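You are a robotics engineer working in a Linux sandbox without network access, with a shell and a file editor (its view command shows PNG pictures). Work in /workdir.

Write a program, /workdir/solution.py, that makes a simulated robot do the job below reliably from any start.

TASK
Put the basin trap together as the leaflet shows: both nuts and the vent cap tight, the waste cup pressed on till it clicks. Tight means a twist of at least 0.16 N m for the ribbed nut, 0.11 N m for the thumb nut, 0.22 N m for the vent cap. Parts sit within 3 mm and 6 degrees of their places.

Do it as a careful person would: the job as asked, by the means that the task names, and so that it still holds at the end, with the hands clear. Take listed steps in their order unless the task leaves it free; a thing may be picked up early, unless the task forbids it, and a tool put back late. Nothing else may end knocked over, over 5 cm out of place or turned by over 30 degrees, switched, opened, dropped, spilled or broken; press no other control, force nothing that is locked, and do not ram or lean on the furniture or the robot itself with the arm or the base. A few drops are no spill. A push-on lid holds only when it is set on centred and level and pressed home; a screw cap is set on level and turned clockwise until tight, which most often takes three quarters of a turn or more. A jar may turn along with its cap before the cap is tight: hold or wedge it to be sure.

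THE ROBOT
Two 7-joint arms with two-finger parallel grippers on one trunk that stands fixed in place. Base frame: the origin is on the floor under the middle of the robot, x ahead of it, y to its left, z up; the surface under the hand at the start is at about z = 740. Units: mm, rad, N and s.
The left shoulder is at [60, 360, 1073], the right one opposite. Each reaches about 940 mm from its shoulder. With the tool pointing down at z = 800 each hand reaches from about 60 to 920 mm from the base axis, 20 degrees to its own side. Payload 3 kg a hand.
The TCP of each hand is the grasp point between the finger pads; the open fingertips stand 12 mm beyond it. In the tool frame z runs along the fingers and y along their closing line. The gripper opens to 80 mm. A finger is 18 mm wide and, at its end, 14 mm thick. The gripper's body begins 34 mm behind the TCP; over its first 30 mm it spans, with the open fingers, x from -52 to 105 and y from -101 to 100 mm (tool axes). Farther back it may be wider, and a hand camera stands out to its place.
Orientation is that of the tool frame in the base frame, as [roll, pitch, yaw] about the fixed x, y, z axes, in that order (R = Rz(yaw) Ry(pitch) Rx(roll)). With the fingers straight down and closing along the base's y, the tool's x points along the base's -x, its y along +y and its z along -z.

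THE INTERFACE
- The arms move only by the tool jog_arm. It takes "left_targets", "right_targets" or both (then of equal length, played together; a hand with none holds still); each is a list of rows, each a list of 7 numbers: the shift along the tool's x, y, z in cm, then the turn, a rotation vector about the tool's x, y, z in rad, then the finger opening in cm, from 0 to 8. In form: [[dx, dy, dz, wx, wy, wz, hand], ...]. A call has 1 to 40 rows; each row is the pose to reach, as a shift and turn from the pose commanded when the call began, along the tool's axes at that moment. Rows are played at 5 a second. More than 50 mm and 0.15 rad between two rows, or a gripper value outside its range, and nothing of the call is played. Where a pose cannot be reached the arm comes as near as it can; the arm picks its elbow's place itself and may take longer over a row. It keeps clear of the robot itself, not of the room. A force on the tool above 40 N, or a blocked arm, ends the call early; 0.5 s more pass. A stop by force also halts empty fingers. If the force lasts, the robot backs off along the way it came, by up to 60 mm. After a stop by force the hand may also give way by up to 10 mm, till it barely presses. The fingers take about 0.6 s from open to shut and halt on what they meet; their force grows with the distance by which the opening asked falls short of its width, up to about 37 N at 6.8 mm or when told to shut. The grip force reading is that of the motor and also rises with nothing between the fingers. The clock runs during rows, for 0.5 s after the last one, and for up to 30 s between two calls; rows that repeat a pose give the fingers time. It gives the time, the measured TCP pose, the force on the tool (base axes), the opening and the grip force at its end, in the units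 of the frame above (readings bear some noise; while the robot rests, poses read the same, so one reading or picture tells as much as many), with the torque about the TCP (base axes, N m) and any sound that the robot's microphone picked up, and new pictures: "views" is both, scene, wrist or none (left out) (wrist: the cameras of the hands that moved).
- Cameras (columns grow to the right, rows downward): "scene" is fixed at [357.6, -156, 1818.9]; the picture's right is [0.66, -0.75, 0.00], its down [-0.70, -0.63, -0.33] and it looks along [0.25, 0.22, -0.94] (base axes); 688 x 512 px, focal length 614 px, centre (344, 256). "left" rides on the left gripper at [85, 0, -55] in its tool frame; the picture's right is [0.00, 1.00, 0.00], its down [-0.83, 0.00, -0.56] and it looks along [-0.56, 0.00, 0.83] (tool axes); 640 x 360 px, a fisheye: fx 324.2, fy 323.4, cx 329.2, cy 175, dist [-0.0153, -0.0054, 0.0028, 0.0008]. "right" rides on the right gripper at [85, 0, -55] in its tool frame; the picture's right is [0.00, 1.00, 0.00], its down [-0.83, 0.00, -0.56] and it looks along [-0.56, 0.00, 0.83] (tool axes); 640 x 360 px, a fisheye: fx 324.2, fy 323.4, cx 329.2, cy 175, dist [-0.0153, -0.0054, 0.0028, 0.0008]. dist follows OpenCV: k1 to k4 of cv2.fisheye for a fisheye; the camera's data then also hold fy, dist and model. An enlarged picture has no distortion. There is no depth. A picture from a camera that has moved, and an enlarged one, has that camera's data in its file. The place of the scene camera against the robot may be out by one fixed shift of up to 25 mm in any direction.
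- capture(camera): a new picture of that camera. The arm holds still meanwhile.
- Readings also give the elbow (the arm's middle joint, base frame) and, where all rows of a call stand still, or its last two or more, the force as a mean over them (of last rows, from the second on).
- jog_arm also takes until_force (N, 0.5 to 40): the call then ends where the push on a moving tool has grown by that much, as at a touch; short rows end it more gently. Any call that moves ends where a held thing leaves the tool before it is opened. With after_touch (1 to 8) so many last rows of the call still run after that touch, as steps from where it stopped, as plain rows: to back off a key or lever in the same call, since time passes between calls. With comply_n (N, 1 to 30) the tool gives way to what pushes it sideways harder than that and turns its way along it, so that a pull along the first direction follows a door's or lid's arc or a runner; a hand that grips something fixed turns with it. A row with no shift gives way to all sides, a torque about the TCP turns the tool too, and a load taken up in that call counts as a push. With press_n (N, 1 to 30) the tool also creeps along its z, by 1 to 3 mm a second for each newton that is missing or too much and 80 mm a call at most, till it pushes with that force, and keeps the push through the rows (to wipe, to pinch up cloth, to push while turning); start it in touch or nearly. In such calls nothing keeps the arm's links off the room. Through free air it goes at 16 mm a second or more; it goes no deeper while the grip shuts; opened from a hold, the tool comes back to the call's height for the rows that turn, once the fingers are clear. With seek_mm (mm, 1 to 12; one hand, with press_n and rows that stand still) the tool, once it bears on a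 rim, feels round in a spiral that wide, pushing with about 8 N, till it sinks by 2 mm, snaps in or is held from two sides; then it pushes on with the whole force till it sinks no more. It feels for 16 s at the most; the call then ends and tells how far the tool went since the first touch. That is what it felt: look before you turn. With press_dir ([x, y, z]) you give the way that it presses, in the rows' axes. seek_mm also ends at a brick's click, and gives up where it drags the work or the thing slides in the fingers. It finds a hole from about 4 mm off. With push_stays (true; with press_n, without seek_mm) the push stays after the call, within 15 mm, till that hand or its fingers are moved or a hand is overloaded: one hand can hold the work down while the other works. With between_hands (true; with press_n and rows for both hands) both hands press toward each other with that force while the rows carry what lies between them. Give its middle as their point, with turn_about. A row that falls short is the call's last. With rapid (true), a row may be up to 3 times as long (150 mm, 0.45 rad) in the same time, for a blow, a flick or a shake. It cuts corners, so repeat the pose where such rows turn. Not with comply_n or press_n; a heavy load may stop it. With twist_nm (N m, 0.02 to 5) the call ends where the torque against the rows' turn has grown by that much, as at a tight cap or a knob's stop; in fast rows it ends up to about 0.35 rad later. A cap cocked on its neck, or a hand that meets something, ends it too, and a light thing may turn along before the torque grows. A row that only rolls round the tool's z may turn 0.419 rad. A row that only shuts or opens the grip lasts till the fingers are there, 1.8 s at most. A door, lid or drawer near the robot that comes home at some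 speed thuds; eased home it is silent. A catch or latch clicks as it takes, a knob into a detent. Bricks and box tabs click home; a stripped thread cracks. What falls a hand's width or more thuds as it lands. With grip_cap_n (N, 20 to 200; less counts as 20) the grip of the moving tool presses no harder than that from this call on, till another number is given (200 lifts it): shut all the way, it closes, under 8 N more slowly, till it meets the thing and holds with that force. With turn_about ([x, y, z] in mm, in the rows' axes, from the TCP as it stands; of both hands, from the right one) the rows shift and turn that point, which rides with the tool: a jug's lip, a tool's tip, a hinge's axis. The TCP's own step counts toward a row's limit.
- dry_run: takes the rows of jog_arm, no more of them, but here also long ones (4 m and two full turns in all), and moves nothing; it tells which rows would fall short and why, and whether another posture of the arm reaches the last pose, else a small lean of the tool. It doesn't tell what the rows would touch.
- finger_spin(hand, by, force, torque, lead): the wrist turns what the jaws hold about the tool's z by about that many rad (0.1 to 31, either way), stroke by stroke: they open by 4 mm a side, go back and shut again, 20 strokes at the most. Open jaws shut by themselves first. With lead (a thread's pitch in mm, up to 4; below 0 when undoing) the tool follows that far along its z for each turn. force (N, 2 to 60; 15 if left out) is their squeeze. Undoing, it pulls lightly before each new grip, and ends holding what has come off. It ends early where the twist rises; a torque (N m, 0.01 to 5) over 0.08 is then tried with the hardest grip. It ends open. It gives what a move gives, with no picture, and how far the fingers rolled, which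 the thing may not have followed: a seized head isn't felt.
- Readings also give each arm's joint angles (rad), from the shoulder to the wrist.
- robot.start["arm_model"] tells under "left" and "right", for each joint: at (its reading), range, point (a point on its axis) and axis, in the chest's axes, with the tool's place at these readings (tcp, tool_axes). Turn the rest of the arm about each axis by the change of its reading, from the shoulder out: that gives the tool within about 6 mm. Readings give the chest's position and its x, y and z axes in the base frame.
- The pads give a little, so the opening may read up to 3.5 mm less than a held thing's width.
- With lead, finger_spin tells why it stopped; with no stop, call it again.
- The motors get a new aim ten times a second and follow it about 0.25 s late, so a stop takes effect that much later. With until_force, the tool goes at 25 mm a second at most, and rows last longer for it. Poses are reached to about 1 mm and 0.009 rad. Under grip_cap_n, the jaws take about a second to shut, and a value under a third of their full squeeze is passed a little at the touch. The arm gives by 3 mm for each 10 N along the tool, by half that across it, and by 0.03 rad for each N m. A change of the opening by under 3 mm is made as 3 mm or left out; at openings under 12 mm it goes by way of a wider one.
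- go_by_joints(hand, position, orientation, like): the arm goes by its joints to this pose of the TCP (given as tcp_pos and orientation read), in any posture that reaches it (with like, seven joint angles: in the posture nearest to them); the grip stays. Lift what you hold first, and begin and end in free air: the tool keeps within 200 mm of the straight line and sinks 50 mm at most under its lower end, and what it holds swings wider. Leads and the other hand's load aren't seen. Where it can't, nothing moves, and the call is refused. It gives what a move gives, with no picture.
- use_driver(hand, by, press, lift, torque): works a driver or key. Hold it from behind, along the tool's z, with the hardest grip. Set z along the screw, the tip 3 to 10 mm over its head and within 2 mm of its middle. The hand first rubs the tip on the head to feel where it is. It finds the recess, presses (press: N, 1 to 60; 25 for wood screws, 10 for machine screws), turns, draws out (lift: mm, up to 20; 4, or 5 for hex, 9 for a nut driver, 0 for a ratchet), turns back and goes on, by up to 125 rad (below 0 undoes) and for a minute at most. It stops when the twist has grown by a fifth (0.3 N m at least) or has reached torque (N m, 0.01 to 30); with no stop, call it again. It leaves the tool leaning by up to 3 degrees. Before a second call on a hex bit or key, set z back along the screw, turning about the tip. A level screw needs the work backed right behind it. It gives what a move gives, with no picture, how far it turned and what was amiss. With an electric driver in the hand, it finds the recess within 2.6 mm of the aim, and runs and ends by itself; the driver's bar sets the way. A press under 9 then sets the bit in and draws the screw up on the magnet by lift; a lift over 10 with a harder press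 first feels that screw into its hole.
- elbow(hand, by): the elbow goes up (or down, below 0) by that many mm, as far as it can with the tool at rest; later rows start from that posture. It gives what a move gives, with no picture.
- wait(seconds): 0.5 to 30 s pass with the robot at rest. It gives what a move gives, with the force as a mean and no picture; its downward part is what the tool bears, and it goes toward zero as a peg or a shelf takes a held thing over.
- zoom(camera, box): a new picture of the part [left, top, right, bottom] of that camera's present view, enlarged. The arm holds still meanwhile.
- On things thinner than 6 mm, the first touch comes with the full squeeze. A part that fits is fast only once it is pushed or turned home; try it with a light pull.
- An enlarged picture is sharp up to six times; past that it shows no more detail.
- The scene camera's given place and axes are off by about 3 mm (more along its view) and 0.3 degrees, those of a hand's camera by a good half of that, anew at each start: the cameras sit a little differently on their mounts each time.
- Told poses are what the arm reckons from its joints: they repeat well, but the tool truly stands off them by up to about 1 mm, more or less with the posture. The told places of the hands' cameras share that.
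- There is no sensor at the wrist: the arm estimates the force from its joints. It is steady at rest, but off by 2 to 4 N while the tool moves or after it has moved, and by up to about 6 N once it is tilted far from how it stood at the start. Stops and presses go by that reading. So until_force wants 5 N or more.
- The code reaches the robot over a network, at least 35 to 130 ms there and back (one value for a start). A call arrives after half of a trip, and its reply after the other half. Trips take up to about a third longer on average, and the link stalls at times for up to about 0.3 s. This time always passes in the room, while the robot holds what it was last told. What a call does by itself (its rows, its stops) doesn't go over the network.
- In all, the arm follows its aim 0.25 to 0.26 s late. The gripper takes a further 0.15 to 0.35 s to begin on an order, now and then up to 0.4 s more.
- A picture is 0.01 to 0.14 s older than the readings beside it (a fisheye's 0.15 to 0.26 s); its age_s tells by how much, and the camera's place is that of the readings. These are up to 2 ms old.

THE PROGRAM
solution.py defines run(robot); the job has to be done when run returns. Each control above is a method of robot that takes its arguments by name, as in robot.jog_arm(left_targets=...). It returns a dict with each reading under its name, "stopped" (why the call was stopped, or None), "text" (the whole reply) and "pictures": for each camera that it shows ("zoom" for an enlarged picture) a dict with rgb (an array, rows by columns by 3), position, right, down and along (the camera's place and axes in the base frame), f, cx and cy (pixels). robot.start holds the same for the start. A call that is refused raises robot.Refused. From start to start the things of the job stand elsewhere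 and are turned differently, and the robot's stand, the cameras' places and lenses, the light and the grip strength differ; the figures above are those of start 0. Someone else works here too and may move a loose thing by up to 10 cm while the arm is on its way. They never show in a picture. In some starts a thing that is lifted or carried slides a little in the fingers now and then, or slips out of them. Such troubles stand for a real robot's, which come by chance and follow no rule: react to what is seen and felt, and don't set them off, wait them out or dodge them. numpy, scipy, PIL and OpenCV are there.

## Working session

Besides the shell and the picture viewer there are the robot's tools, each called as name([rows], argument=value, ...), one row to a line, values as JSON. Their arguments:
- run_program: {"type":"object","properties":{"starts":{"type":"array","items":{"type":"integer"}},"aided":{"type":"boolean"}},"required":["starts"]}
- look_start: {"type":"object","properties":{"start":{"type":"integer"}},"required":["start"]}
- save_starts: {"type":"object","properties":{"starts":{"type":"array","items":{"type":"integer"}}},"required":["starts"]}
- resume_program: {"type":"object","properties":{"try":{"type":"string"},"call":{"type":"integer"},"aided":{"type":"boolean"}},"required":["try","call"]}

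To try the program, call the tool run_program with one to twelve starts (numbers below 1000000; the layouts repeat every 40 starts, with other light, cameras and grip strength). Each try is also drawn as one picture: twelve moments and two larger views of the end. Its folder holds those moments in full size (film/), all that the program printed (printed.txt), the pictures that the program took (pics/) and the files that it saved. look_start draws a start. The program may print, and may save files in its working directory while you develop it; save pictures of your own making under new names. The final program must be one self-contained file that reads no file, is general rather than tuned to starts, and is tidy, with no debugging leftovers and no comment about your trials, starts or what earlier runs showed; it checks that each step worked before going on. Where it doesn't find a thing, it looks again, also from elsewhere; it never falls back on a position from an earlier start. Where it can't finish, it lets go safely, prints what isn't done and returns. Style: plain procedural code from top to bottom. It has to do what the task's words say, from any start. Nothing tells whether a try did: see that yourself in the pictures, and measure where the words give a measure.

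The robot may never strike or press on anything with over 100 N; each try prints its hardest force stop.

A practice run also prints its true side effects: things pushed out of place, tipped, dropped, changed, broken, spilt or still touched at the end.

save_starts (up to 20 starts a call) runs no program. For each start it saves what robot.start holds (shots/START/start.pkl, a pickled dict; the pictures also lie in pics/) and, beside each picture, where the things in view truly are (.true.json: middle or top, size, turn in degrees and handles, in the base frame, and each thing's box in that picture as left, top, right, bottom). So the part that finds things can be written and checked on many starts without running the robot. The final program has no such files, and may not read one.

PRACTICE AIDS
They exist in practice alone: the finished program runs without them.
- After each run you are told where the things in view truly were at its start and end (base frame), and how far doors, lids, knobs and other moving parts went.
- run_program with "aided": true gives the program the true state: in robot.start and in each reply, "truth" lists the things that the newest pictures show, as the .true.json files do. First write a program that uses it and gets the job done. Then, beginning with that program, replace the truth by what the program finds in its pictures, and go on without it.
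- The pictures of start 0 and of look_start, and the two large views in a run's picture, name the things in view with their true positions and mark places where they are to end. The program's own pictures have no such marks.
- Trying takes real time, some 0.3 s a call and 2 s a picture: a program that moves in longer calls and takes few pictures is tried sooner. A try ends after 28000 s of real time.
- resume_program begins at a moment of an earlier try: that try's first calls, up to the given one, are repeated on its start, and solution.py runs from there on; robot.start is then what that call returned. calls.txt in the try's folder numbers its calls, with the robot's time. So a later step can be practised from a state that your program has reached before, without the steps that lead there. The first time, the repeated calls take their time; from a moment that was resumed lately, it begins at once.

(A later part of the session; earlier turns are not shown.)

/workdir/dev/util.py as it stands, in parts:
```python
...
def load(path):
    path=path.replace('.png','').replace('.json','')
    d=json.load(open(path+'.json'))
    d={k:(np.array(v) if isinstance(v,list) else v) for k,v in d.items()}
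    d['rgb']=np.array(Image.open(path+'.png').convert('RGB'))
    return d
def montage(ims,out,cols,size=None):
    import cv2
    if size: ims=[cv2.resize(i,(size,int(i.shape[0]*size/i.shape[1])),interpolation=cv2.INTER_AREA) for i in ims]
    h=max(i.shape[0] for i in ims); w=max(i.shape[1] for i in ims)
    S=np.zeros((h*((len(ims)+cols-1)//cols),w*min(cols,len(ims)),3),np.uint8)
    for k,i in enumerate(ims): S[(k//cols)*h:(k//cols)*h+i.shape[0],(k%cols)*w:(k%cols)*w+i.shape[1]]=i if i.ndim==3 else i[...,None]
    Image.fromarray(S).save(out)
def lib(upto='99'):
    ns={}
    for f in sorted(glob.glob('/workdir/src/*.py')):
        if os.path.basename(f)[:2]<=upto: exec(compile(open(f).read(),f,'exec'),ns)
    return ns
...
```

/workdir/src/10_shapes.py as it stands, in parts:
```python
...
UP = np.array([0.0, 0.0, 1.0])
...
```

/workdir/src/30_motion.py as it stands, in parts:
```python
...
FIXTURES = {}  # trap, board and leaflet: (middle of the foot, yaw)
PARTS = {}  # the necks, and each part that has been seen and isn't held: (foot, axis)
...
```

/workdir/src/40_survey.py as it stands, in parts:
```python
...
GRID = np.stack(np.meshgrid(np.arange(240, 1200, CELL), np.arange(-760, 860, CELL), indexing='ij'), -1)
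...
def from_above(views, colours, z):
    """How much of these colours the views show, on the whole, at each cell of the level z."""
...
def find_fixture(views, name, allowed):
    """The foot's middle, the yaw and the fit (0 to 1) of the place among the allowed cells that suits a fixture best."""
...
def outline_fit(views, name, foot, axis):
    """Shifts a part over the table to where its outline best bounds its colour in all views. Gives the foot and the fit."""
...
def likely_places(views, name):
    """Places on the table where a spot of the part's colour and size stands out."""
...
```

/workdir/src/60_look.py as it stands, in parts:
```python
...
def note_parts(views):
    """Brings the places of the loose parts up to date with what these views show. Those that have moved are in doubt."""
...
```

run_program(starts=[30,31,32,33,34,35,36,37,38,39])

```text
start 30: the program ran to its end; ended at 1114 s after 352 calls; force stops 0; side effects: none; picture: runs/084_start30/film.png
truly, at the start (base frame, mm): inlet pipe middle [535.0, 407.0, 782.0], turned -157.0 degrees; blue washer middle [744.0, 262.0, 761.0], turned -64.0 degrees; red ring middle [638.0, 478.0, 759.0], turned -64.0 degrees; valve seat middle [574.0, 136.0, 752.0], turned -150.0 degrees; valve float middle [491.0, -265.0, 756.0], turned 38.0 degrees; black gasket middle [709.0, 332.0, 760.0], turned -64.0 degrees; strainer middle [672.0, 409.0, 762.0], turned -64.0 degrees; drain cover middle [573.0, -333.0, 751.0], turned -146.0 degrees; ribbed nut middle [930.0, 443.0, 753.0], turned -125.0 degrees; vent cap middle [496.0, -316.0, 761.0], turned 91.0 degrees; waste cup middle [840.0, 315.0, 774.0], turned 17.0 degrees; thumb nut middle [614.0, -171.0, 746.0], turned -2.0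 degrees; leaflet middle [913.0, -88.0, 873.0], turned -90.0 degrees; ribbed board middle [692.0, 368.0, 748.0], turned -64.0 degrees
truly, at the end (base frame, mm): inlet pipe middle [690.0, 65.0, 877.0], turned 27.0 degrees; blue washer middle [690.0, 65.0, 869.0], turned -96.0 degrees; red ring middle [690.0, -26.0, 870.0], turned -74.0 degrees; valve seat middle [690.0, -25.0, 883.0], turned -156.0 degrees; valve float middle [690.0, -26.0, 891.0], turned 30.0 degrees; black gasket middle [690.0, 65.0, 943.0], turned -96.0 degrees; strainer middle [689.0, 65.0, 952.0], turned -93.0 degrees; drain cover middle [689.0, 64.0, 969.0], turned -114.0 degrees; ribbed nut middle [690.0, 65.0, 864.0], turned 150.0 degrees; vent cap middle [690.0, -25.0, 893.0], turned 127.0 degrees; waste cup middle [690.0, 65.0, 934.0], turned -4.0 degrees; thumb nut middle [690.0, 65.0, 963.0], turned 30.0 degrees
Trouble: the red ring is not where it should be.
The trap is put together.

start 31: the program ran to its end; ended at 1086 s after 344 calls; force stops 0; side effects: none; picture: runs/084_start31/film.png
truly, at the start (base frame, mm): inlet pipe middle [486.0, 464.0, 782.0], turned 79.0 degrees; blue washer middle [773.0, 303.0, 761.0], turned -107.0 degrees; red ring middle [844.0, 533.0, 759.0], turned -107.0 degrees; valve seat middle [583.0, -234.0, 752.0], turned -89.0 degrees; valve float middle [578.0, -27.0, 756.0], turned -113.0 degrees; black gasket middle [796.0, 378.0, 760.0], turned -107.0 degrees; strainer middle [821.0, 459.0, 762.0], turned -107.0 degrees; drain cover middle [481.0, -194.0, 751.0], turned -165.0 degrees; ribbed nut middle [760.0, 135.0, 753.0], turned -123.0 degrees; vent cap middle [717.0, -152.0, 761.0], turned -118.0 degrees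; waste cup middle [441.0, 371.0, 774.0], turned 171.0 degrees; thumb nut middle [634.0, -160.0, 746.0], turned 174.0 degrees; ribbed board middle [808.0, 416.0, 748.0], turned -107.0 degrees
truly, at the end (base frame, mm): inlet pipe middle [639.0, 165.0, 877.0], turned 145.0 degrees; blue washer middle [639.0, 165.0, 869.0], turned -108.0 degrees; red ring middle [640.0, 75.0, 870.0], turned 109.0 degrees; valve seat middle [640.0, 76.0, 883.0], turned -64.0 degrees; valve float middle [640.0, 77.0, 891.0], turned -42.0 degrees; black gasket middle [640.0, 165.0, 943.0], turned 170.0 degrees; strainer middle [640.0, 165.0, 951.0], turned -134.0 degrees; drain cover middle [640.0, 166.0, 969.0], turned -131.0 degrees; ribbed nut middle [640.0, 165.0, 864.0], turned -156.0 degrees; vent cap middle [640.0, 75.0, 893.0], turned -100.0 degrees; waste cup middle [639.0, 165.0, 934.0], turned 152.0 degrees
The trap is put together.

start 32: the program ran to its end; ended at 1064 s after 349 calls; force stops 0; side effects: none; picture: runs/084_start32/film.png
truly, at the start (base frame, mm): inlet pipe middle [537.0, 289.0, 782.0], turned 127.0 degrees; blue washer middle [748.0, 176.0, 761.0], turned -78.0 degrees; red ring middle [696.0, 411.0, 759.0], turned -78.0 degrees; valve seat middle [471.0, -216.0, 752.0], turned 142.0 degrees; valve float middle [517.0, -51.0, 756.0], turned 29.0 degrees; black gasket middle [731.0, 252.0, 760.0], turned -78.0 degrees; strainer middle [713.0, 335.0, 762.0], turned -78.0 degrees; drain cover middle [725.0, -191.0, 751.0], turned 23.0 degrees; ribbed nut middle [572.0, 151.0, 753.0], turned 7.0 degrees; vent cap middle [653.0, -437.0, 761.0], turned 55.0 degrees; waste cup middle [477.0, 118.0, 774.0], turned 158.0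 degrees; thumb nut middle [527.0, -101.0, 746.0], turned -119.0 degrees; ribbed board middle [723.0, 292.0, 748.0], turned -78.0 degrees; leaflet middle [962.0, 71.0, 873.0], turned -79.0 degrees
truly, at the end (base frame, mm): inlet pipe middle [639.0, 65.0, 877.0], turned -115.0 degrees; red ring middle [641.0, -25.0, 870.0], turned -117.0 degrees; black gasket middle [639.0, 65.0, 943.0], turned -99.0 degrees; strainer middle [639.0, 65.0, 951.0], turned -105.0 degrees; drain cover middle [639.0, 65.0, 969.0], turned 27.0 degrees; ribbed nut middle [640.0, 65.0, 864.0], turned -19.0 degrees; vent cap middle [640.0, -25.0, 893.0], turned 90.0 degrees; waste cup middle [639.0, 65.0, 934.0], turned 156.0 degrees; thumb nut middle [639.0, 65.0, 963.0], turned -109.0 degrees
Trouble: the valve seat is not where it should be.
Trouble: the waste cup slipped out of the fingers.
The trap is put together.

start 33: the program ran to its end; ended at 1562 s after 468 calls; force stops 1, the hardest at 48 N; side effects: none; picture: runs/084_start33/film.png
truly, at the start (base frame, mm): inlet pipe middle [609.0, 272.0, 782.0], turned -108.0 degrees; blue washer middle [753.0, 306.0, 761.0], turned -91.0 degrees; red ring middle [758.0, 546.0, 759.0], turned -91.0 degrees; valve seat middle [597.0, 38.0, 752.0], turned 0.0 degrees; valve float middle [663.0, -50.0, 756.0], turned -165.0 degrees; black gasket middle [755.0, 384.0, 760.0], turned -91.0 degrees; strainer middle [756.0, 469.0, 762.0], turned -91.0 degrees; drain cover middle [727.0, -303.0, 751.0], turned 46.0 degrees; ribbed nut middle [561.0, 465.0, 753.0], turned 45.0 degrees; vent cap middle [534.0, -79.0, 761.0], turned 63.0 degrees; waste cup middle [554.0, 179.0, 774.0], turned 117.0 degrees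; thumb nut middle [590.0, 89.0, 746.0], turned -155.0 degrees
truly, at the end (base frame, mm): inlet pipe middle [691.0, 165.0, 877.0], turned -62.0 degrees; blue washer middle [690.0, 165.0, 869.0], turned -108.0 degrees; red ring middle [690.0, 75.0, 870.0], turned -133.0 degrees; valve seat middle [690.0, 75.0, 883.0], turned -51.0 degrees; valve float middle [690.0, 75.0, 891.0], turned -166.0 degrees; black gasket middle [690.0, 164.0, 943.0], turned -113.0 degrees; strainer middle [690.0, 164.0, 951.0], turned -119.0 degrees; drain cover middle [690.0, 164.0, 969.0], turned 78.0 degrees; ribbed nut middle [690.0, 165.0, 864.0], turned 19.0 degrees; vent cap middle [690.0, 75.0, 893.0], turned 79.0 degrees; waste cup middle [691.0, 165.0, 934.0], turned 119.0 degrees; thumb nut middle [691.0, 165.0, 963.0], turned 128.0 degrees
Trouble: the thumb nut is not where it should be.
Trouble: the left hand did not get through: out of reach.
Trouble: the thumb nut is not where it should be.
Trouble: the thumb nut is not where it should be.
Trouble: the thumb nut is not where it should be.
Trouble: the thumb nut is not where it should be.
The trap is put together.

start 34: the program ran to its end; ended at 1330 s after 444 calls; force stops 1, the hardest at 40 N; side effects: none; picture: runs/084_start34/film.png
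truly, at the start (base frame, mm): inlet pipe middle [588.0, -159.0, 782.0], turned 173.0 degrees; blue washer middle [489.0, 129.0, 761.0], turned -99.0 degrees; red ring middle [527.0, 366.0, 759.0], turned -99.0 degrees; valve seat middle [621.0, -219.0, 752.0], turned -140.0 degrees; valve float middle [407.0, -54.0, 756.0], turned 54.0 degrees; black gasket middle [501.0, 206.0, 760.0], turned -99.0 degrees; strainer middle [515.0, 290.0, 762.0], turned -99.0 degrees; drain cover middle [365.0, -217.0, 751.0], turned 165.0 degrees; ribbed nut middle [376.0, 144.0, 753.0], turned -3.0 degrees; vent cap middle [482.0, -206.0, 761.0], turned -145.0 degrees; waste cup middle [341.0, 228.0, 774.0], turned 80.0 degrees; thumb nut middle [421.0, -135.0, 746.0], turned 20.0 degrees; ribbed board middle [507.0, 246.0, 748.0], turned -99.0 degrees; leaflet middle [846.0, -28.0, 873.0], turned -106.0 degrees
truly, at the end (base frame, mm): inlet pipe middle [539.0, 15.0, 877.0], turned 13.0 degrees; red ring middle [539.0, -75.0, 870.0], turned -150.0 degrees; black gasket middle [539.0, 15.0, 943.0], turned -117.0 degrees; strainer middle [539.0, 16.0, 951.0], turned -127.0 degrees; drain cover middle [539.0, 16.0, 969.0], turned -169.0 degrees; ribbed nut middle [540.0, 15.0, 864.0], turned -22.0 degrees; vent cap middle [540.0, -75.0, 894.0], turned -151.0 degrees; waste cup middle [539.0, 15.0, 934.0], turned 63.0 degrees; thumb nut middle [539.0, 15.0, 963.0], turned 77.0 degrees; ribbed board middle [508.0, 246.0, 748.0], turned -99.0 degrees
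Trouble: the inlet pipe slipped out of the fingers.
Trouble: the thumb nut slipped out of the fingers.
The trap is put together.

start 35: the program ran to its end; ended at 1083 s after 340 calls; force stops 0; side effects: none; picture: runs/084_start35/film.png
truly, at the start (base frame, mm): inlet pipe middle [548.0, -17.0, 782.0], turned -92.0 degrees; blue washer middle [772.0, 238.0, 761.0], turned -96.0 degrees; red ring middle [797.0, 477.0, 759.0], turned -96.0 degrees; valve seat middle [795.0, -201.0, 752.0], turned -57.0 degrees; valve float middle [638.0, -118.0, 756.0], turned -11.0 degrees; black gasket middle [780.0, 316.0, 760.0], turned -96.0 degrees; strainer middle [789.0, 400.0, 762.0], turned -96.0 degrees; drain cover middle [550.0, -90.0, 751.0], turned -84.0 degrees; ribbed nut middle [577.0, 383.0, 753.0], turned 94.0 degrees; vent cap middle [797.0, -79.0, 761.0], turned 87.0 degrees; waste cup middle [552.0, 298.0, 774.0], turned -11.0 degrees; thumb nut middle [583.0, -181.0, 746.0], turned 60.0 degrees; ribbed board middle [784.0, 356.0, 748.0], turned -96.0 degrees
truly, at the end (base frame, mm): inlet pipe middle [690.0, 65.0, 877.0], turned -133.0 degrees; blue washer middle [690.0, 65.0, 869.0], turned -67.0 degrees; red ring middle [690.0, -24.0, 870.0], turned 170.0 degrees; valve seat middle [690.0, -24.0, 883.0], turned -39.0 degrees; valve float middle [690.0, -24.0, 891.0], turned -40.0 degrees; black gasket middle [689.0, 66.0, 943.0], turned -121.0 degrees; strainer middle [689.0, 65.0, 951.0], turned -126.0 degrees; drain cover middle [690.0, 65.0, 969.0], turned -32.0 degrees; ribbed nut middle [690.0, 65.0, 864.0], turned 82.0 degrees; vent cap middle [690.0, -25.0, 894.0], turned 23.0 degrees; waste cup middle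 [690.0, 65.0, 934.0], turned -30.0 degrees; thumb nut middle [690.0, 65.0, 963.0], turned 44.0 degrees
The trap is put together.

start 36: the program ran to its end; ended at 1622 s after 558 calls; force stops 0; side effects: none; picture: runs/084_start36/film.png
truly, at the start (base frame, mm): inlet pipe middle [376.0, -100.0, 782.0], turned -2.0 degrees; blue washer middle [604.0, 24.0, 761.0], turned -103.0 degrees; red ring middle [656.0, 258.0, 759.0], turned -103.0 degrees; valve seat middle [588.0, -205.0, 752.0], turned -106.0 degrees; valve float middle [595.0, -303.0, 756.0], turned -59.0 degrees; black gasket middle [621.0, 100.0, 760.0], turned -103.0 degrees; strainer middle [639.0, 183.0, 762.0], turned -103.0 degrees; drain cover middle [315.0, -481.0, 751.0], turned -179.0 degrees; ribbed nut middle [374.0, 102.0, 753.0], turned -22.0 degrees; vent cap middle [359.0, -209.0, 761.0], turned -108.0 degrees; waste cup middle [345.0, 257.0, 774.0], turned 150.0 degrees; thumb nut middle [347.0, -343.0, 746.0], turned -3.0 degrees; ribbed board middle [630.0, 139.0, 748.0], turned -103.0 degrees; leaflet middle [810.0, -296.0, 873.0], turned -82.0 degrees
truly, at the end (base frame, mm): inlet pipe middle [490.0, -135.0, 877.0], turned -33.0 degrees; blue washer middle [490.0, -135.0, 869.0], turned -122.0 degrees; red ring middle [656.0, 258.0, 759.0], turned -103.0 degrees; valve seat middle [588.0, -205.0, 752.0], turned -106.0 degrees; valve float middle [595.0, -303.0, 756.0], turned -59.0 degrees; black gasket middle [621.0, 100.0, 760.0], turned -103.0 degrees; strainer middle [639.0, 183.0, 762.0], turned -103.0 degrees; drain cover middle [315.0, -481.0, 751.0], turned -179.0 degrees; ribbed nut middle [374.0, 102.0, 753.0], turned -22.0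 degrees; vent cap middle [359.0, -209.0, 761.0], turned -108.0 degrees; waste cup middle [345.0, 257.0, 774.0], turned 150.0 degrees; thumb nut middle [347.0, -343.0, 746.0], turned -3.0 degrees
Trouble: the trap is not to be seen.
Trouble: the blue washer is not where it should be.
Trouble: the blue washer is not where it should be.
Trouble: the ribbed nut is not to be seen.
Trouble: no hand gets at the ribbed nut.
Trouble: no hand gets at the ribbed nut.
Trouble: no hand gets at the ribbed nut.
Trouble: no hand gets at the ribbed nut.
Trouble: the ribbed nut is not to be seen.
Trouble: the ribbed nut is not to be seen.
Trouble: the ribbed nut is not to be seen.
Not mounted: ribbed nut, red ring, valve seat, valve float, vent cap, waste cup, black gasket, strainer, thumb nut, drain cover

start 37: the program ran to its end; ended at 1052 s after 331 calls; force stops 0; side effects: none; picture: runs/084_start37/film.png
truly, at the start (base frame, mm): inlet pipe middle [634.0, 89.0, 782.0], turned 133.0 degrees; blue washer middle [812.0, 187.0, 761.0], turned -90.0 degrees; red ring middle [813.0, 427.0, 759.0], turned -90.0 degrees; valve seat middle [624.0, -131.0, 752.0], turned 137.0 degrees; valve float middle [763.0, -371.0, 756.0], turned 157.0 degrees; black gasket middle [813.0, 265.0, 760.0], turned -90.0 degrees; strainer middle [813.0, 350.0, 762.0], turned -90.0 degrees; drain cover middle [703.0, -225.0, 751.0], turned -101.0 degrees; ribbed nut middle [720.0, 248.0, 753.0], turned -105.0 degrees; vent cap middle [639.0, -337.0, 761.0], turned -62.0 degrees; waste cup middle [632.0, 215.0, 774.0], turned 46.0 degrees; thumb nut middle [582.0, -38.0, 746.0], turned -146.0 degrees; ribbed board middle [813.0, 305.0, 748.0], turned -90.0 degrees
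truly, at the end (base frame, mm): inlet pipe middle [740.0, 15.0, 877.0], turned 126.0 degrees; blue washer middle [740.0, 15.0, 869.0], turned -170.0 degrees; red ring middle [739.0, -75.0, 870.0], turned -126.0 degrees; valve seat middle [740.0, -74.0, 883.0], turned 166.0 degrees; valve float middle [740.0, -74.0, 891.0], turned -180.0 degrees; black gasket middle [740.0, 14.0, 943.0], turned -103.0 degrees; strainer middle [739.0, 14.0, 951.0], turned -116.0 degrees; drain cover middle [740.0, 15.0, 969.0], turned -78.0 degrees; ribbed nut middle [740.0, 15.0, 864.0], turned -131.0 degrees; vent cap middle [740.0, -75.0, 893.0], turned -47.0 degrees; waste cup middle [740.0, 15.0, 934.0], turned 33.0 degrees; thumb nut middle [740.0, 15.0, 963.0], turned -170.0 degrees
The trap is put together.

start 38: the program ran to its end; ended at 1139 s after 378 calls; force stops 0; side effects: none; picture: runs/084_start38/film.png
truly, at the start (base frame, mm): inlet pipe middle [474.0, 242.0, 782.0], turned 17.0 degrees; blue washer middle [689.0, 108.0, 761.0], turned -78.0 degrees; red ring middle [639.0, 343.0, 759.0], turned -78.0 degrees; valve seat middle [558.0, -195.0, 752.0], turned -123.0 degrees; valve float middle [397.0, -329.0, 756.0], turned 159.0 degrees; black gasket middle [673.0, 184.0, 760.0], turned -78.0 degrees; strainer middle [655.0, 267.0, 762.0], turned -78.0 degrees; drain cover middle [579.0, -410.0, 751.0], turned 89.0 degrees; ribbed nut middle [361.0, -4.0, 753.0], turned 61.0 degrees; vent cap middle [449.0, -231.0, 761.0], turned 179.0 degrees; waste cup middle [396.0, 314.0, 774.0], turned 27.0 degrees; thumb nut middle [617.0, 12.0, 746.0], turned -24.0 degrees; ribbed board middle [664.0, 223.0, 748.0], turned -78.0 degrees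; leaflet middle [774.0, -176.0, 873.0], turned -97.0 degrees
truly, at the end (base frame, mm): inlet pipe middle [540.0, 15.0, 877.0], turned -110.0 degrees; red ring middle [541.0, -75.0, 870.0], turned -114.0 degrees; black gasket middle [540.0, 14.0, 943.0], turned -98.0 degrees; strainer middle [540.0, 14.0, 951.0], turned -106.0 degrees; drain cover middle [540.0, 15.0, 969.0], turned 133.0 degrees; ribbed nut middle [540.0, 15.0, 864.0], turned 76.0 degrees; vent cap middle [540.0, -75.0, 893.0], turned 80.0 degrees; waste cup middle [540.0, 15.0, 934.0], turned -13.0 degrees; thumb nut middle [540.0, 15.0, 963.0], turned 33.0 degrees
Trouble: the waste cup slipped out of the fingers.
The trap is put together.

start 39: the program ran to its end; ended at 1176 s after 400 calls; force stops 0; side effects: none; picture: runs/084_start39/film.png
truly, at the start (base frame, mm): inlet pipe middle [480.0, 161.0, 782.0], turned 61.0 degrees; blue washer middle [660.0, 209.0, 761.0], turned -97.0 degrees; red ring middle [689.0, 447.0, 759.0], turned -97.0 degrees; valve seat middle [523.0, -78.0, 752.0], turned 94.0 degrees; valve float middle [589.0, -127.0, 756.0], turned 163.0 degrees; black gasket middle [669.0, 286.0, 760.0], turned -97.0 degrees; strainer middle [680.0, 371.0, 762.0], turned -97.0 degrees; drain cover middle [574.0, -433.0, 751.0], turned -91.0 degrees; ribbed nut middle [810.0, 62.0, 753.0], turned 34.0 degrees; vent cap middle [780.0, -262.0, 761.0], turned -56.0 degrees; waste cup middle [574.0, 111.0, 774.0], turned -35.0 degrees; thumb nut middle [591.0, -211.0, 746.0], turned -78.0 degrees; ribbed board middle [674.0, 326.0, 748.0], turned -97.0 degrees
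truly, at the end (base frame, mm): inlet pipe middle [690.0, 65.0, 877.0], turned -50.0 degrees; blue washer middle [690.0, 65.0, 869.0], turned -130.0 degrees; red ring middle [689.0, -25.0, 870.0], turned -103.0 degrees; valve seat middle [690.0, -25.0, 883.0], turned 107.0 degrees; valve float middle [691.0, -26.0, 891.0], turned 178.0 degrees; black gasket middle [691.0, 65.0, 943.0], turned -123.0 degrees; strainer middle [690.0, 65.0, 951.0], turned -124.0 degrees; drain cover middle [690.0, 65.0, 969.0], turned -49.0 degrees; ribbed nut middle [690.0, 65.0, 864.0], turned 112.0 degrees; vent cap middle [690.0, -25.0, 894.0], turned -35.0 degrees; waste cup middle [690.0, 65.0, 934.0], turned -35.0 degrees; thumb nut middle [690.0, 65.0, 963.0], turned -86.0 degrees
Trouble: the blue washer is not where it should be.
Trouble: the blue washer is not where it should be.
The trap is put together.
```

```bash
cd /workdir
ls runs/084_start36 runs/084_start36/pics | head -60; cat runs/084_start36/printed.txt | head -20
```

```text
runs/084_start36:
calls.txt
film
film.png
pics
printed.txt
solution.py

runs/084_start36/pics:
000_left.json
000_left.png
000_right.json
000_right.png
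000_scene.json
000_scene.png
005_left.json
005_left.png
007_left.json
007_left.png
011_right.json
011_right.png
014_right.json
014_right.png
019_left.json
019_left.png
021_left.json
021_left.png
024_left.json
024_left.png
026_left.json
026_left.png
029_left.json
029_left.png
031_left.json
031_left.png
035_right.json
035_right.png
038_right.json
038_right.png
040_right.json
040_right.png
044_left.json
044_left.png
047_left.json
047_left.png
051_right.json
051_right.png
054_right.json
054_right.png
058_left.json
058_left.png
061_left.json
061_left.png
066_right.json
066_right.png
068_right.json
068_right.png
074_left.json
074_left.png
076_left.json
Trouble: the trap is not to be seen.
Trouble: the blue washer is not where it should be.
Trouble: the blue washer is not where it should be.
Trouble: the ribbed nut is not to be seen.
Trouble: no hand gets at the ribbed nut.
Trouble: no hand gets at the ribbed nut.
Trouble: no hand gets at the ribbed nut.
Trouble: no hand gets at the ribbed nut.
Trouble: the ribbed nut is not to be seen.
Trouble: the ribbed nut is not to be seen.
Trouble: the ribbed nut is not to be seen.
Not mounted: ribbed nut, red ring, valve seat, valve float, vent cap, waste cup, black gasket, strainer, thumb nut, drain cover
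```

View /workdir/runs/084_start36/film.png

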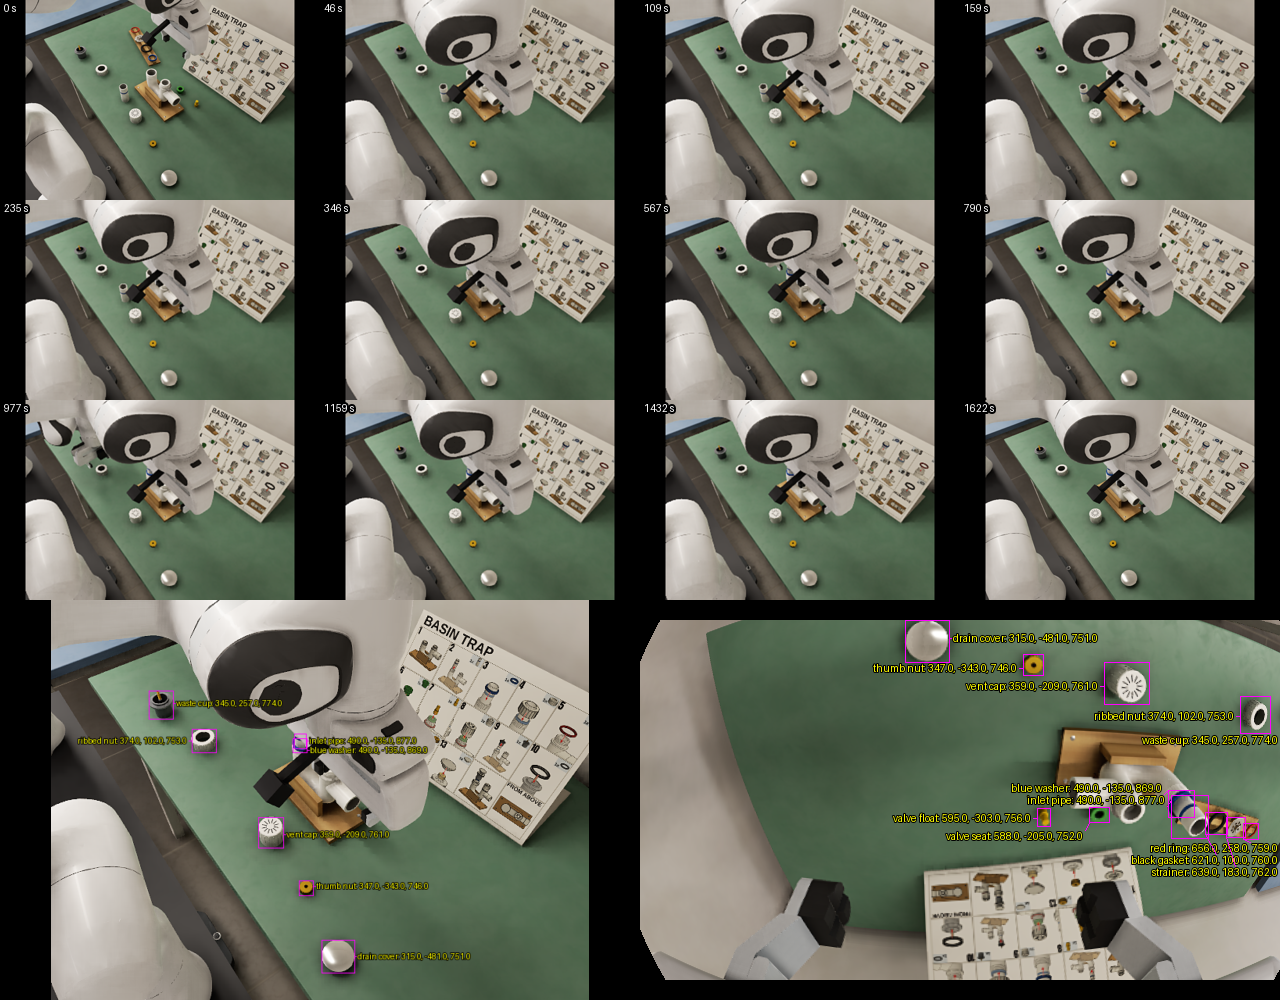

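```bash
cd /workdir; sed -n 60,235p src/40_survey.py
```

```text
    return foot + UP * (ground(place) - hull_points(name, foot, axis)[:, 2].min())


def tint_of(rgb):
    light = np.log(cv2.GaussianBlur(rgb.astype(np.float32), (0, 0), 0.6) + 10)
    return np.dstack([light[..., 1] - light[..., 0], light[..., 1] - light[..., 2], light[..., 1]])


def table_tint(rgb):
    """The tint that the green table top has in a wide picture."""
    tint = tint_of(rgb)
    greenish = (tint[..., 0] > 0.12) & (tint[..., 1] > 0.03)
    return np.median(tint[greenish] if greenish.any() else tint.reshape(-1, 3), 0)


def colour_maps(rgb, table):
    """For each colour, how likely each pixel is to be of it."""
    tint = tint_of(rgb) - table
    near = {colour: (1 + (((tint - np.float32(middle)) / np.float32(spread)) ** 2).sum(2) / 6) ** -5
            for colour, (middle, spread) in COLOURS.items()}
    total = sum(near.values()) + 1e-5
    return {colour: m / total for colour, m in near.items()}


def colour_share(picture, table, name, fit):
    """How much of what a close picture should show of a part has the part's colour."""
    frame = swing(UP, fit.axis)
    points = SKIN[name].reshape(-1, 3)[::3]
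    points = points[in_sight(points, (picture['position'] - fit.foot) @ frame, [(name, 0), *stack_under(name, fit.foot)])]
    small = cv2.resize(picture['rgb'], None, fx=0.25, fy=0.25, interpolation=cv2.INTER_AREA)
    colours = colour_maps(small, table)
    u, v = np.clip(project(picture, fit.foot + points @ frame.T) / 4, 0, np.array(small.shape[1::-1]) - 1).astype(int).T
    shown = picture['hidden'][4 * v, 4 * u] == 0
    return sum(colours[colour][v, u] for colour in LOOKS[name]) @ shown / (shown.sum() + 1)


def as_view(picture, hand_at, hand_axes, width):
    """A hand's wide picture with its colour maps; what the hand itself covers is marked as hidden."""
    view = dict(picture, colours=colour_maps(picture['rgb'], table_tint(picture['rgb'])))
    view['hidden'] = cv2.dilate(finger_mask(view, hand_at, hand_axes, width), np.ones((9, 9), np.uint8))
    view['hidden'][-36:] = 1
    view['hidden'][:, :16] = 1
    view['hidden'][:, -16:] = 1
    return view


def from_above(views, colours, z):
    """How much of these colours the views show, on the whole, at each cell of the level z."""
    points = np.dstack([GRID, np.full(GRID.shape[:2], z)])
    total, count = 0, 0.05
    for view in views:
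        levels = view.setdefault('levels', {})
        if z not in levels:
            pixels = project(view, points).astype(np.float32)
            steep = unit(view['position'] - points)[..., 2].astype(np.float32)
            levels[z] = pixels, steep ** 4 * cv2.remap(1 - view['hidden'], pixels, None, cv2.INTER_NEAREST)
        pixels, weight = levels[z]
        total = total + weight * cv2.remap(sum(view['colours'][c] for c in colours), pixels, None, cv2.INTER_LINEAR)
        count = count + weight
    return total / count


def find_fixture(views, name, allowed):
    """The foot's middle, the yaw and the fit (0 to 1) of the place among the allowed cells that suits a fixture best."""
    patches = PATCHES[name]
    maps = {(colour, z): from_above(views, [colour], TABLE + z) for colour, z, *_ in patches}
    reach = np.arange(-84, 85) * CELL
    x, y = np.meshgrid(reach, reach, indexing='ij')
    best = -1, None, None
    for yaw in np.radians(np.arange(-40, 41, 2)):
        u, v = x * np.cos(yaw) + y * np.sin(yaw), y * np.cos(yaw) - x * np.sin(yaw)
        kernels = {key: np.zeros(x.shape, np.float32) for key in maps}
        for colour, z, (u0, u1), (v0, v1), weight in patches:
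            inside = np.minimum(np.minimum(u - u0, u1 - u), np.minimum(v - v0, v1 - v))
            kernels[colour, z] += weight * np.clip(inside / CELL + 0.5, 0, 1)
        score = sum(cv2.filter2D(maps[key], -1, kernels[key], borderType=cv2.BORDER_CONSTANT) for key in maps)
        score = np.where(allowed, score / sum(np.maximum(k, 0).sum() for k in kernels.values()), -1)
        if score.max() > best[0]:
            best = float(score.max()), np.r_[GRID.reshape(-1, 2)[score.argmax()], TABLE], yaw
    return best[1], best[2], best[0]


def hide_fixtures(view, above=0.0):
    """Marks as hidden what the trap's body, the parts on it and the leaflet cover in a view, from this height upward."""
    for name in MOUNTED:
        paint_hull(view['hidden'], view, hull_points(name, *PARTS[name]))
    for name, blocks in (('trap', BLOCKS['trap'][1:] + NECK_BLOCKS), ('leaflet', BLOCKS['leaflet'])):
        for x, y, (low, high) in blocks:
            cuts = np.linspace(*y, 7)
            for piece in zip(cuts, cuts[1:]) if high > above else ():
                paint_hull(view['hidden'], view, placed(name, box_corners(x, piece, (max(low, above), high))))
    view['levels'] = {}


def outline_fit(views, name, foot, axis):
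    """Shifts a part over the table to where its outline best bounds its colour in all views. Gives the foot and the fit."""
    rings = foot + SKIN[name] @ swing(UP, axis).T
    middle = middle_of(name, foot, axis)
    shifts = np.array([(x, y, 0) for x in range(-14, 15) for y in range(-14, 15)], float)
    total, count = np.zeros(len(shifts)), 0.15
    for view in views:
        pixels = project(view, rings)
        low, high = pixels.min((0, 1)).astype(int) - 4, pixels.max((0, 1)).astype(int) + 6
        if (low < -20).any() or (high > [660, 380]).any():
            continue
        shape = np.zeros((high - low)[::-1], np.uint8)
        cv2.polylines(shape, np.round((pixels - low) * 16).astype(np.int32), True, 1, shift=4)
        shape = cv2.morphologyEx(shape, cv2.MORPH_CLOSE, np.ones((2, 2), np.uint8), anchor=(0, 0))
        inner = (shape - 0.2 * cv2.erode(shape, np.ones((7, 7), np.uint8))).astype(np.float32)
        outer = (cv2.dilate(shape, np.ones((7, 7), np.uint8)) - shape).astype(np.float32)
        size, centre = tuple(int(n) for n in high - low + 60), tuple(float(c) for c in (low + high - 1) / 2)
        seen = cv2.getRectSubPix(1 - view['hidden'].astype(np.float32), size, centre)
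        seen[:max(0, 30 - low[1])] = 0
        colour = seen * cv2.getRectSubPix(sum(view['colours'][c] for c in LOOKS[name]), size, centre)
        sums = [cv2.matchTemplate(m, band / band.sum(), cv2.TM_CCORR) for band in (inner, outer) for m in (colour, seen)]
        u, v = np.clip(project(view, middle + shifts) - project(view, middle) + 30.5, 0, 60).astype(int).T
        inside, inside_seen, outside, outside_seen = (s[v, u] for s in sums)
        weight = (inside_seen * outside_seen) * unit(view['position'] - middle)[2] ** 2
        total += weight * (inside / (inside_seen + 0.01) - outside / (outside_seen + 0.01))
        count = count + weight
    best = np.argmax(total / count)
    return foot + shifts[best], float((total / count)[best])


def likely_places(views, name):
    """Places on the table where a spot of the part's colour and size stands out."""
    r = np.hypot(*np.mgrid[-16:17, -16:17]) * CELL
    spot = (r <= RADIUS[name]) & (r >= (BORE[name] if name in RINGS else 0))
    halo = (r <= RADIUS[name] + 15) & ~spot
    spots = cv2.filter2D(from_above(views, LOOKS[name], TABLE + 18), -1, spot / spot.sum() - halo / halo.sum())
    on_table = cv2.GaussianBlur(from_above(views, ('table', 'wood'), TABLE), (0, 0), 35 / CELL) > 0.25
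    peaks = np.flatnonzero((spots == cv2.dilate(spots, np.ones((11, 11), np.uint8))) & (spots > 0.08) & on_table)
    places = [GRID.reshape(-1, 2)[k] for k in peaks[np.argsort(-spots.ravel()[peaks])][:14]]
    return [np.r_[place, ground(np.r_[place, 0])] for place in places]


def find_parts(views, names):
    """Shares the spots in the views out among these parts. Gives foot, axis and fit of each part that gets one."""
    places, found = [], {}
    for row, name in enumerate(names):
        for place in likely_places(views, name):
            foot, fit = outline_fit(views, name, place, UP)
            column = next((k for k, other in enumerate(places) if np.linalg.norm((other - foot)[:2]) < 19), len(places))
            if name in PARTS and fit > 0.3 and np.linalg.norm(PARTS[name][0] - foot) < 12:
                fit += 0.15
            if fit > 0.3 and fit > found.get((row, column), (0, 0, 0))[2]:
                found[row, column] = foot, UP, fit
                places += [foot] * (column == len(places))
    fits = np.zeros((len(names), len(places)))
    for key, (foot, axis, fit) in found.items():
        fits[key] = fit
    chosen = {names[key[0]]: found[key] for key in zip(*linear_sum_assignment(-fits ** 2)) if key in found}
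    return {name: (foot, axis, fit) for name, (foot, axis, fit) in chosen.items()
            if all(np.linalg.norm(foot - other) > 19 or fit >= other_fit for other, _, other_fit in chosen.values())}


def likely_poses(views, name):
    """For each spot of the views that may be this part, standing or fallen, its poses there; the likeliest come first.

    Only a ring can share its spot with another part."""
    axes = [leaning(tilt, towards) for tilt in ((0, 0.5, 1, 1.35) if name in RINGS else set(RESTS[name]))
            for towards in (np.radians(np.arange(0, 360, 30)) if np.sin(tilt) > 0.1 else [0])]
    others = [middle_of(other, *PARTS[other]) for other in STEPS if other in PARTS and other not in LAST_SEEN]
    spots = []
    for place in likely_places(views, name):
        if name in RINGS or all(np.linalg.norm((place - other)[:2]) > 19 for other in others):
            poses = []
            for axis in axes:
                foot, fit = outline_fit(views, name, laid(name, place, axis), axis)
                foot, fit = outline_fit(views, name, foot, axis) if fit > 0.2 else (foot, fit)
                shared = any(np.linalg.norm((middle_of(name, foot, axis) - other)[:2]) < 19 for other in others)
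                poses.append((foot, axis, fit - shared * (0.1 if name in RINGS else 1)))
            spots.append(sorted(poses, key=lambda pose: -pose[2]))
    return sorted((poses for poses in spots if poses[0][2] > 0.25), key=lambda poses: -poses[0][2])
```

```bash
cd /workdir; ls runs/084_start36/pics/*.png | xargs -n1 basename | tr '\n' ' ' | cut -c1-2500; echo; cat runs/084_start36/pics/005_left.json; cat dev/t_sur.py | head -40
```

```text
000_left.png 000_right.png 000_scene.png 005_left.png 007_left.png 011_right.png 014_right.png 019_left.png 021_left.png 024_left.png 026_left.png 029_left.png 031_left.png 035_right.png 038_right.png 040_right.png 044_left.png 047_left.png 051_right.png 054_right.png 058_left.png 061_left.png 066_right.png 068_right.png 074_left.png 076_left.png 079_left.png 081_left.png 084_left.png 086_left.png 090_right.png 092_right.png 095_right.png 097_right.png 099_right.png 102_right.png 107_zoom.png 110_zoom.png 113_zoom.png 119_zoom.png 122_zoom.png 124_zoom.png 131_zoom.png 134_zoom.png 140_zoom.png 142_zoom.png 150_zoom.png 151_zoom.png 159_zoom.png 163_zoom.png 168_zoom.png 173_zoom.png 178_zoom.png 190_zoom.png 201_zoom.png 204_zoom.png 209_zoom.png 213_right.png 215_right.png 217_right.png 220_zoom.png 223_zoom.png 230_zoom.png 231_zoom.png 243_zoom.png 246_zoom.png 250_zoom.png 253_right.png 255_right.png 258_right.png 261_zoom.png 264_zoom.png 267_zoom.png 270_left.png 272_left.png 274_left.png 276_left.png 282_right.png 284_right.png 286_right.png 288_right.png 290_zoom.png 295_zoom.png 299_zoom.png 302_right.png 304_right.png 306_right.png 310_zoom.png 313_zoom.png 315_zoom.png 318_left.png 320_left.png 326_right.png 328_right.png 330_right.png 332_right.png 334_right.png 336_right.png 340_zoom.png 343_zoom.png 347_zoom.png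 350_right.png 352_right.png 355_right.png 358_zoom.png 360_zoom.png 362_zoom.png 365_left.png 367_left.png 371_right.png 373_right.png 375_right.png 377_right.png 379_right.png 381_right.png 383_zoom.png 388_zoom.png 392_zoom.png 395_right.png 397_right.png 399_right.png 402_zoom.png 405_zoom.png 407_zoom.png 410_left.png 412_left.png 416_right.png 418_right.png 420_right.png 422_right.png 424_right.png 426_right.png 429_zoom.png 433_zoom.png 437_zoom.png 440_right.png 442_right.png 445_right.png 449_zoom.png 451_zoom.png 453_zoom.png 456_left.png 458_left.png 462_right.png 464_right.png 466_right.png 468_right.png 471_right.png 474_right.png 476_zoom.png 480_zoom.png 484_zoom.png 487_right.png 489_right.png 491_right.png 495_zoom.png 497_zoom.png 499_zoom.png 502_left.png 504_left.png 509_right.png 511_right.png 513_right.png 515_right.png 517_right.png 519_right.png 522_zoom.png 526_zoom.png 528_zoom.png 532_right.png 534_right.png 536_right.png 539_zoom.png 541_zoom.png 544_zoom.png 547_left.png 549_left.png 555_right.png 557_right.png 559_right.png 561_right.png 563_right.png 565_right.png 569_zoom.png 572_zoom.png 577_right.png 

{"position": [438.2, 170.2, 1180.7], "right": [-0.0007, 1.0, 0.0031], "down": [0.9696, -0.0001, 0.2447], "along": [0.2447, 0.0031, -0.9696], "f": 324.2, "cx": 329.2, "cy": 175.0, "fy": 323.4, "dist": [-0.0153, -0.0054, 0.0028, 0.0008], "model": "fisheye", "age_s": 0.212}import sys,time; sys.path.insert(0,'dev')
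from util import *; import cv2
L=lib('40'); globals().update(L)
np.set_printoptions(suppress=True,linewidth=200)
out={}
for i in [int(a) for a in sys.argv[1:]]:
    d=sdata(i); T={NAMES[k]:t for k,t in d['truth'].items()}; t0=time.time()
    views=[as_view(p,p['at'],p['axes'],80) for p in d['pics']]
    m,y,q=find_fixture(views,'trap',True); FIXTURES['trap']=m,y; s='%2d trap %s %.0f %.2f'%(i,m[:2],np.degrees(y),q)
    far=np.linalg.norm(GRID-m[:2],axis=-1)
    m2,y2,q=find_fixture(views,'board',far>150); FIXTURES['board']=m2,y2; s+=' board %s %.0f %.2f'%(m2[:2]-T['board']['centre'][:2],np.degrees(y2)-T['board']['yaw']-90,q)
    m3,y3,q=find_fixture(views,'leaflet',(GRID[...,0]>m[0]+120)&(far<500)); FIXTURES['leaflet']=m3,y3
    tl=T.get('leaflet',dict(centre=[0,0,0],yaw=-90)); s+=' leaflet %s %.0f %.2f rel %s'%(m3[:2]-tl['centre'][:2],np.degrees(y3)-tl['yaw']-90,q,(m3-m)[:2])
    print(s,'%.1fs'%(time.time()-t0)); out[i]=dict(FIXTURES)
import pickle
if len(out)>10: pickle.dump(out,open('data/fixtures.pkl','wb'))
```

```bash
cd /workdir; cat > dev/t_replay.py <<'E'
"""views(run, calls): the wide pictures of a run as views"""
import sys,glob; sys.path.insert(0,'dev')
import util, numpy as np, cv2
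def views(L,run,calls):
    out=[]
    for c in calls:
        f=[g for g in glob.glob('/workdir/runs/%s/pics/%03d_*.png'%(run,c)) if 'zoom' not in g][0]
        p=util.load(f); cam=np.array([p['right'],p['down'],p['along']]); tool=np.array([[0,1,0],[-.8285,0,-.56],[-.56,0,.8285]])
        axes=cam.T@tool; at=p['position']-axes@[85,0,-55]
        out.append(L['as_view'](p,at,axes,80))
    return out
def gray(m): return (np.clip(m,0,1)[::-1,::-1]*255).astype(np.uint8)
E
cat > /tmp/a.py <<'E'
import sys; sys.path.insert(0,'dev')
from t_replay import *
L=util.lib(); globals().update({k:v for k,v in L.items() if k!='views'}); np.set_printoptions(suppress=True,precision=2)
R='084_start36'
for calls in ([5,7,11,14],[5,7,11,14,19,21,24,26,29,31,35,38,40],[44,47,51,54]):
    V=views(L,R,calls); print(calls,find_fixture(V,'trap',True))
V=views(L,R,[44,47,51,54,58,61,66,68]); m,y,q=find_fixture(V,'trap',True); print(m,y,q); FIXTURES['trap']=m,y
d=np.linalg.norm(GRID-m[:2],axis=-1)
for calls in ([44,47,51,54,58,61,66,68],[44,47,51,54,58,61,66,68,74,76,79,81,84,86,90,92,95,97,99,102]):
    V=views(L,R,calls)
    FIXTURES['board']=find_fixture(V,'board',d>150)[:2]; FIXTURES['leaflet']=find_fixture(V,'leaflet',(GRID[...,0]>m[0]+120)&(d<550))[:2]
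    print(FIXTURES); PARTS.clear(); note_parts(V); print({k:v[0] for k,v in PARTS.items()})
    print(likely_places(V,'nut'))
    print(outline_fit(V,'nut',np.array([374,102,740.]),UP))
util.montage([gray(from_above(V,['table'],740)),gray(from_above(V,['white','dark'],758))]+[v['rgb'] for v in V[:4]],'/tmp/m.png',2)
E
python3 /tmp/a.py
```

```text
[5, 7, 11, 14] (array([ 489., -181.,  740.]), np.float64(0.0), 0.34871575236320496)
[5, 7, 11, 14, 19, 21, 24, 26, 29, 31, 35, 38, 40] (array([ 492., -184.,  740.]), np.float64(0.0), 0.3023914694786072)
[44, 47, 51, 54] (array([ 489., -181.,  740.]), np.float64(0.0), 0.350649356842041)
[ 489. -181.  740.] 0.0 0.3429132103919983
{'trap': (array([ 489., -181.,  740.]), np.float64(0.0)), 'board': (array([630., 131., 740.]), np.float64(-0.20943951023931956)), 'leaflet': (array([ 813., -298.,  740.]), np.float64(0.13962634015954636))}
{'washer': array([605.,  28., 757.]), 'seat': array([ 591., -204.,  740.]), 'float': array([ 598., -304.,  740.]), 'cup': array([ 362., -207.,  740.]), 'thumb': array([ 351., -343.,  740.]), 'cover': array([ 318., -481.,  740.])}
[array([ 318., -484.,  740.]), array([ 357., -211.,  740.]), array([369., -94., 740.]), array([ 240., -736.,  740.]), array([ 240., -760.,  740.]), array([ 240., -601.,  740.]), array([ 240., -664.,  740.]), array([ 240., -244.,  740.]), array([ 240., -184.,  740.])]
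(array([377., 108., 740.]), 0.13284527773390958)
{'trap': (array([ 489., -181.,  740.]), np.float64(0.0)), 'board': (array([630., 131., 740.]), np.float64(-0.20943951023931956)), 'leaflet': (array([ 813., -301.,  740.]), np.float64(0.13962634015954636))}
{'pipe': array([379., -99., 740.]), 'washer': array([605.,  28., 757.]), 'seat': array([ 591., -205.,  740.]), 'float': array([ 597., -302.,  740.]), 'cup': array([ 363., -209.,  740.]), 'thumb': array([ 351., -343.,  740.]), 'cover': array([ 318., -482.,  740.])}
[array([ 318., -484.,  740.]), array([ 360., -211.,  740.]), array([ 987., -637.,  740.]), array([ 978., -556.,  740.]), array([ 984., -601.,  740.]), array([375., -91., 740.]), array([ 240., -760.,  740.]), array([ 240., -691.,  740.]), array([ 240., -598.,  740.]), array([711., -97., 740.]), array([729., -91., 740.]), array([ 240., -529.,  740.])]
(array([377., 108., 740.]), 0.16641250199920907)
```

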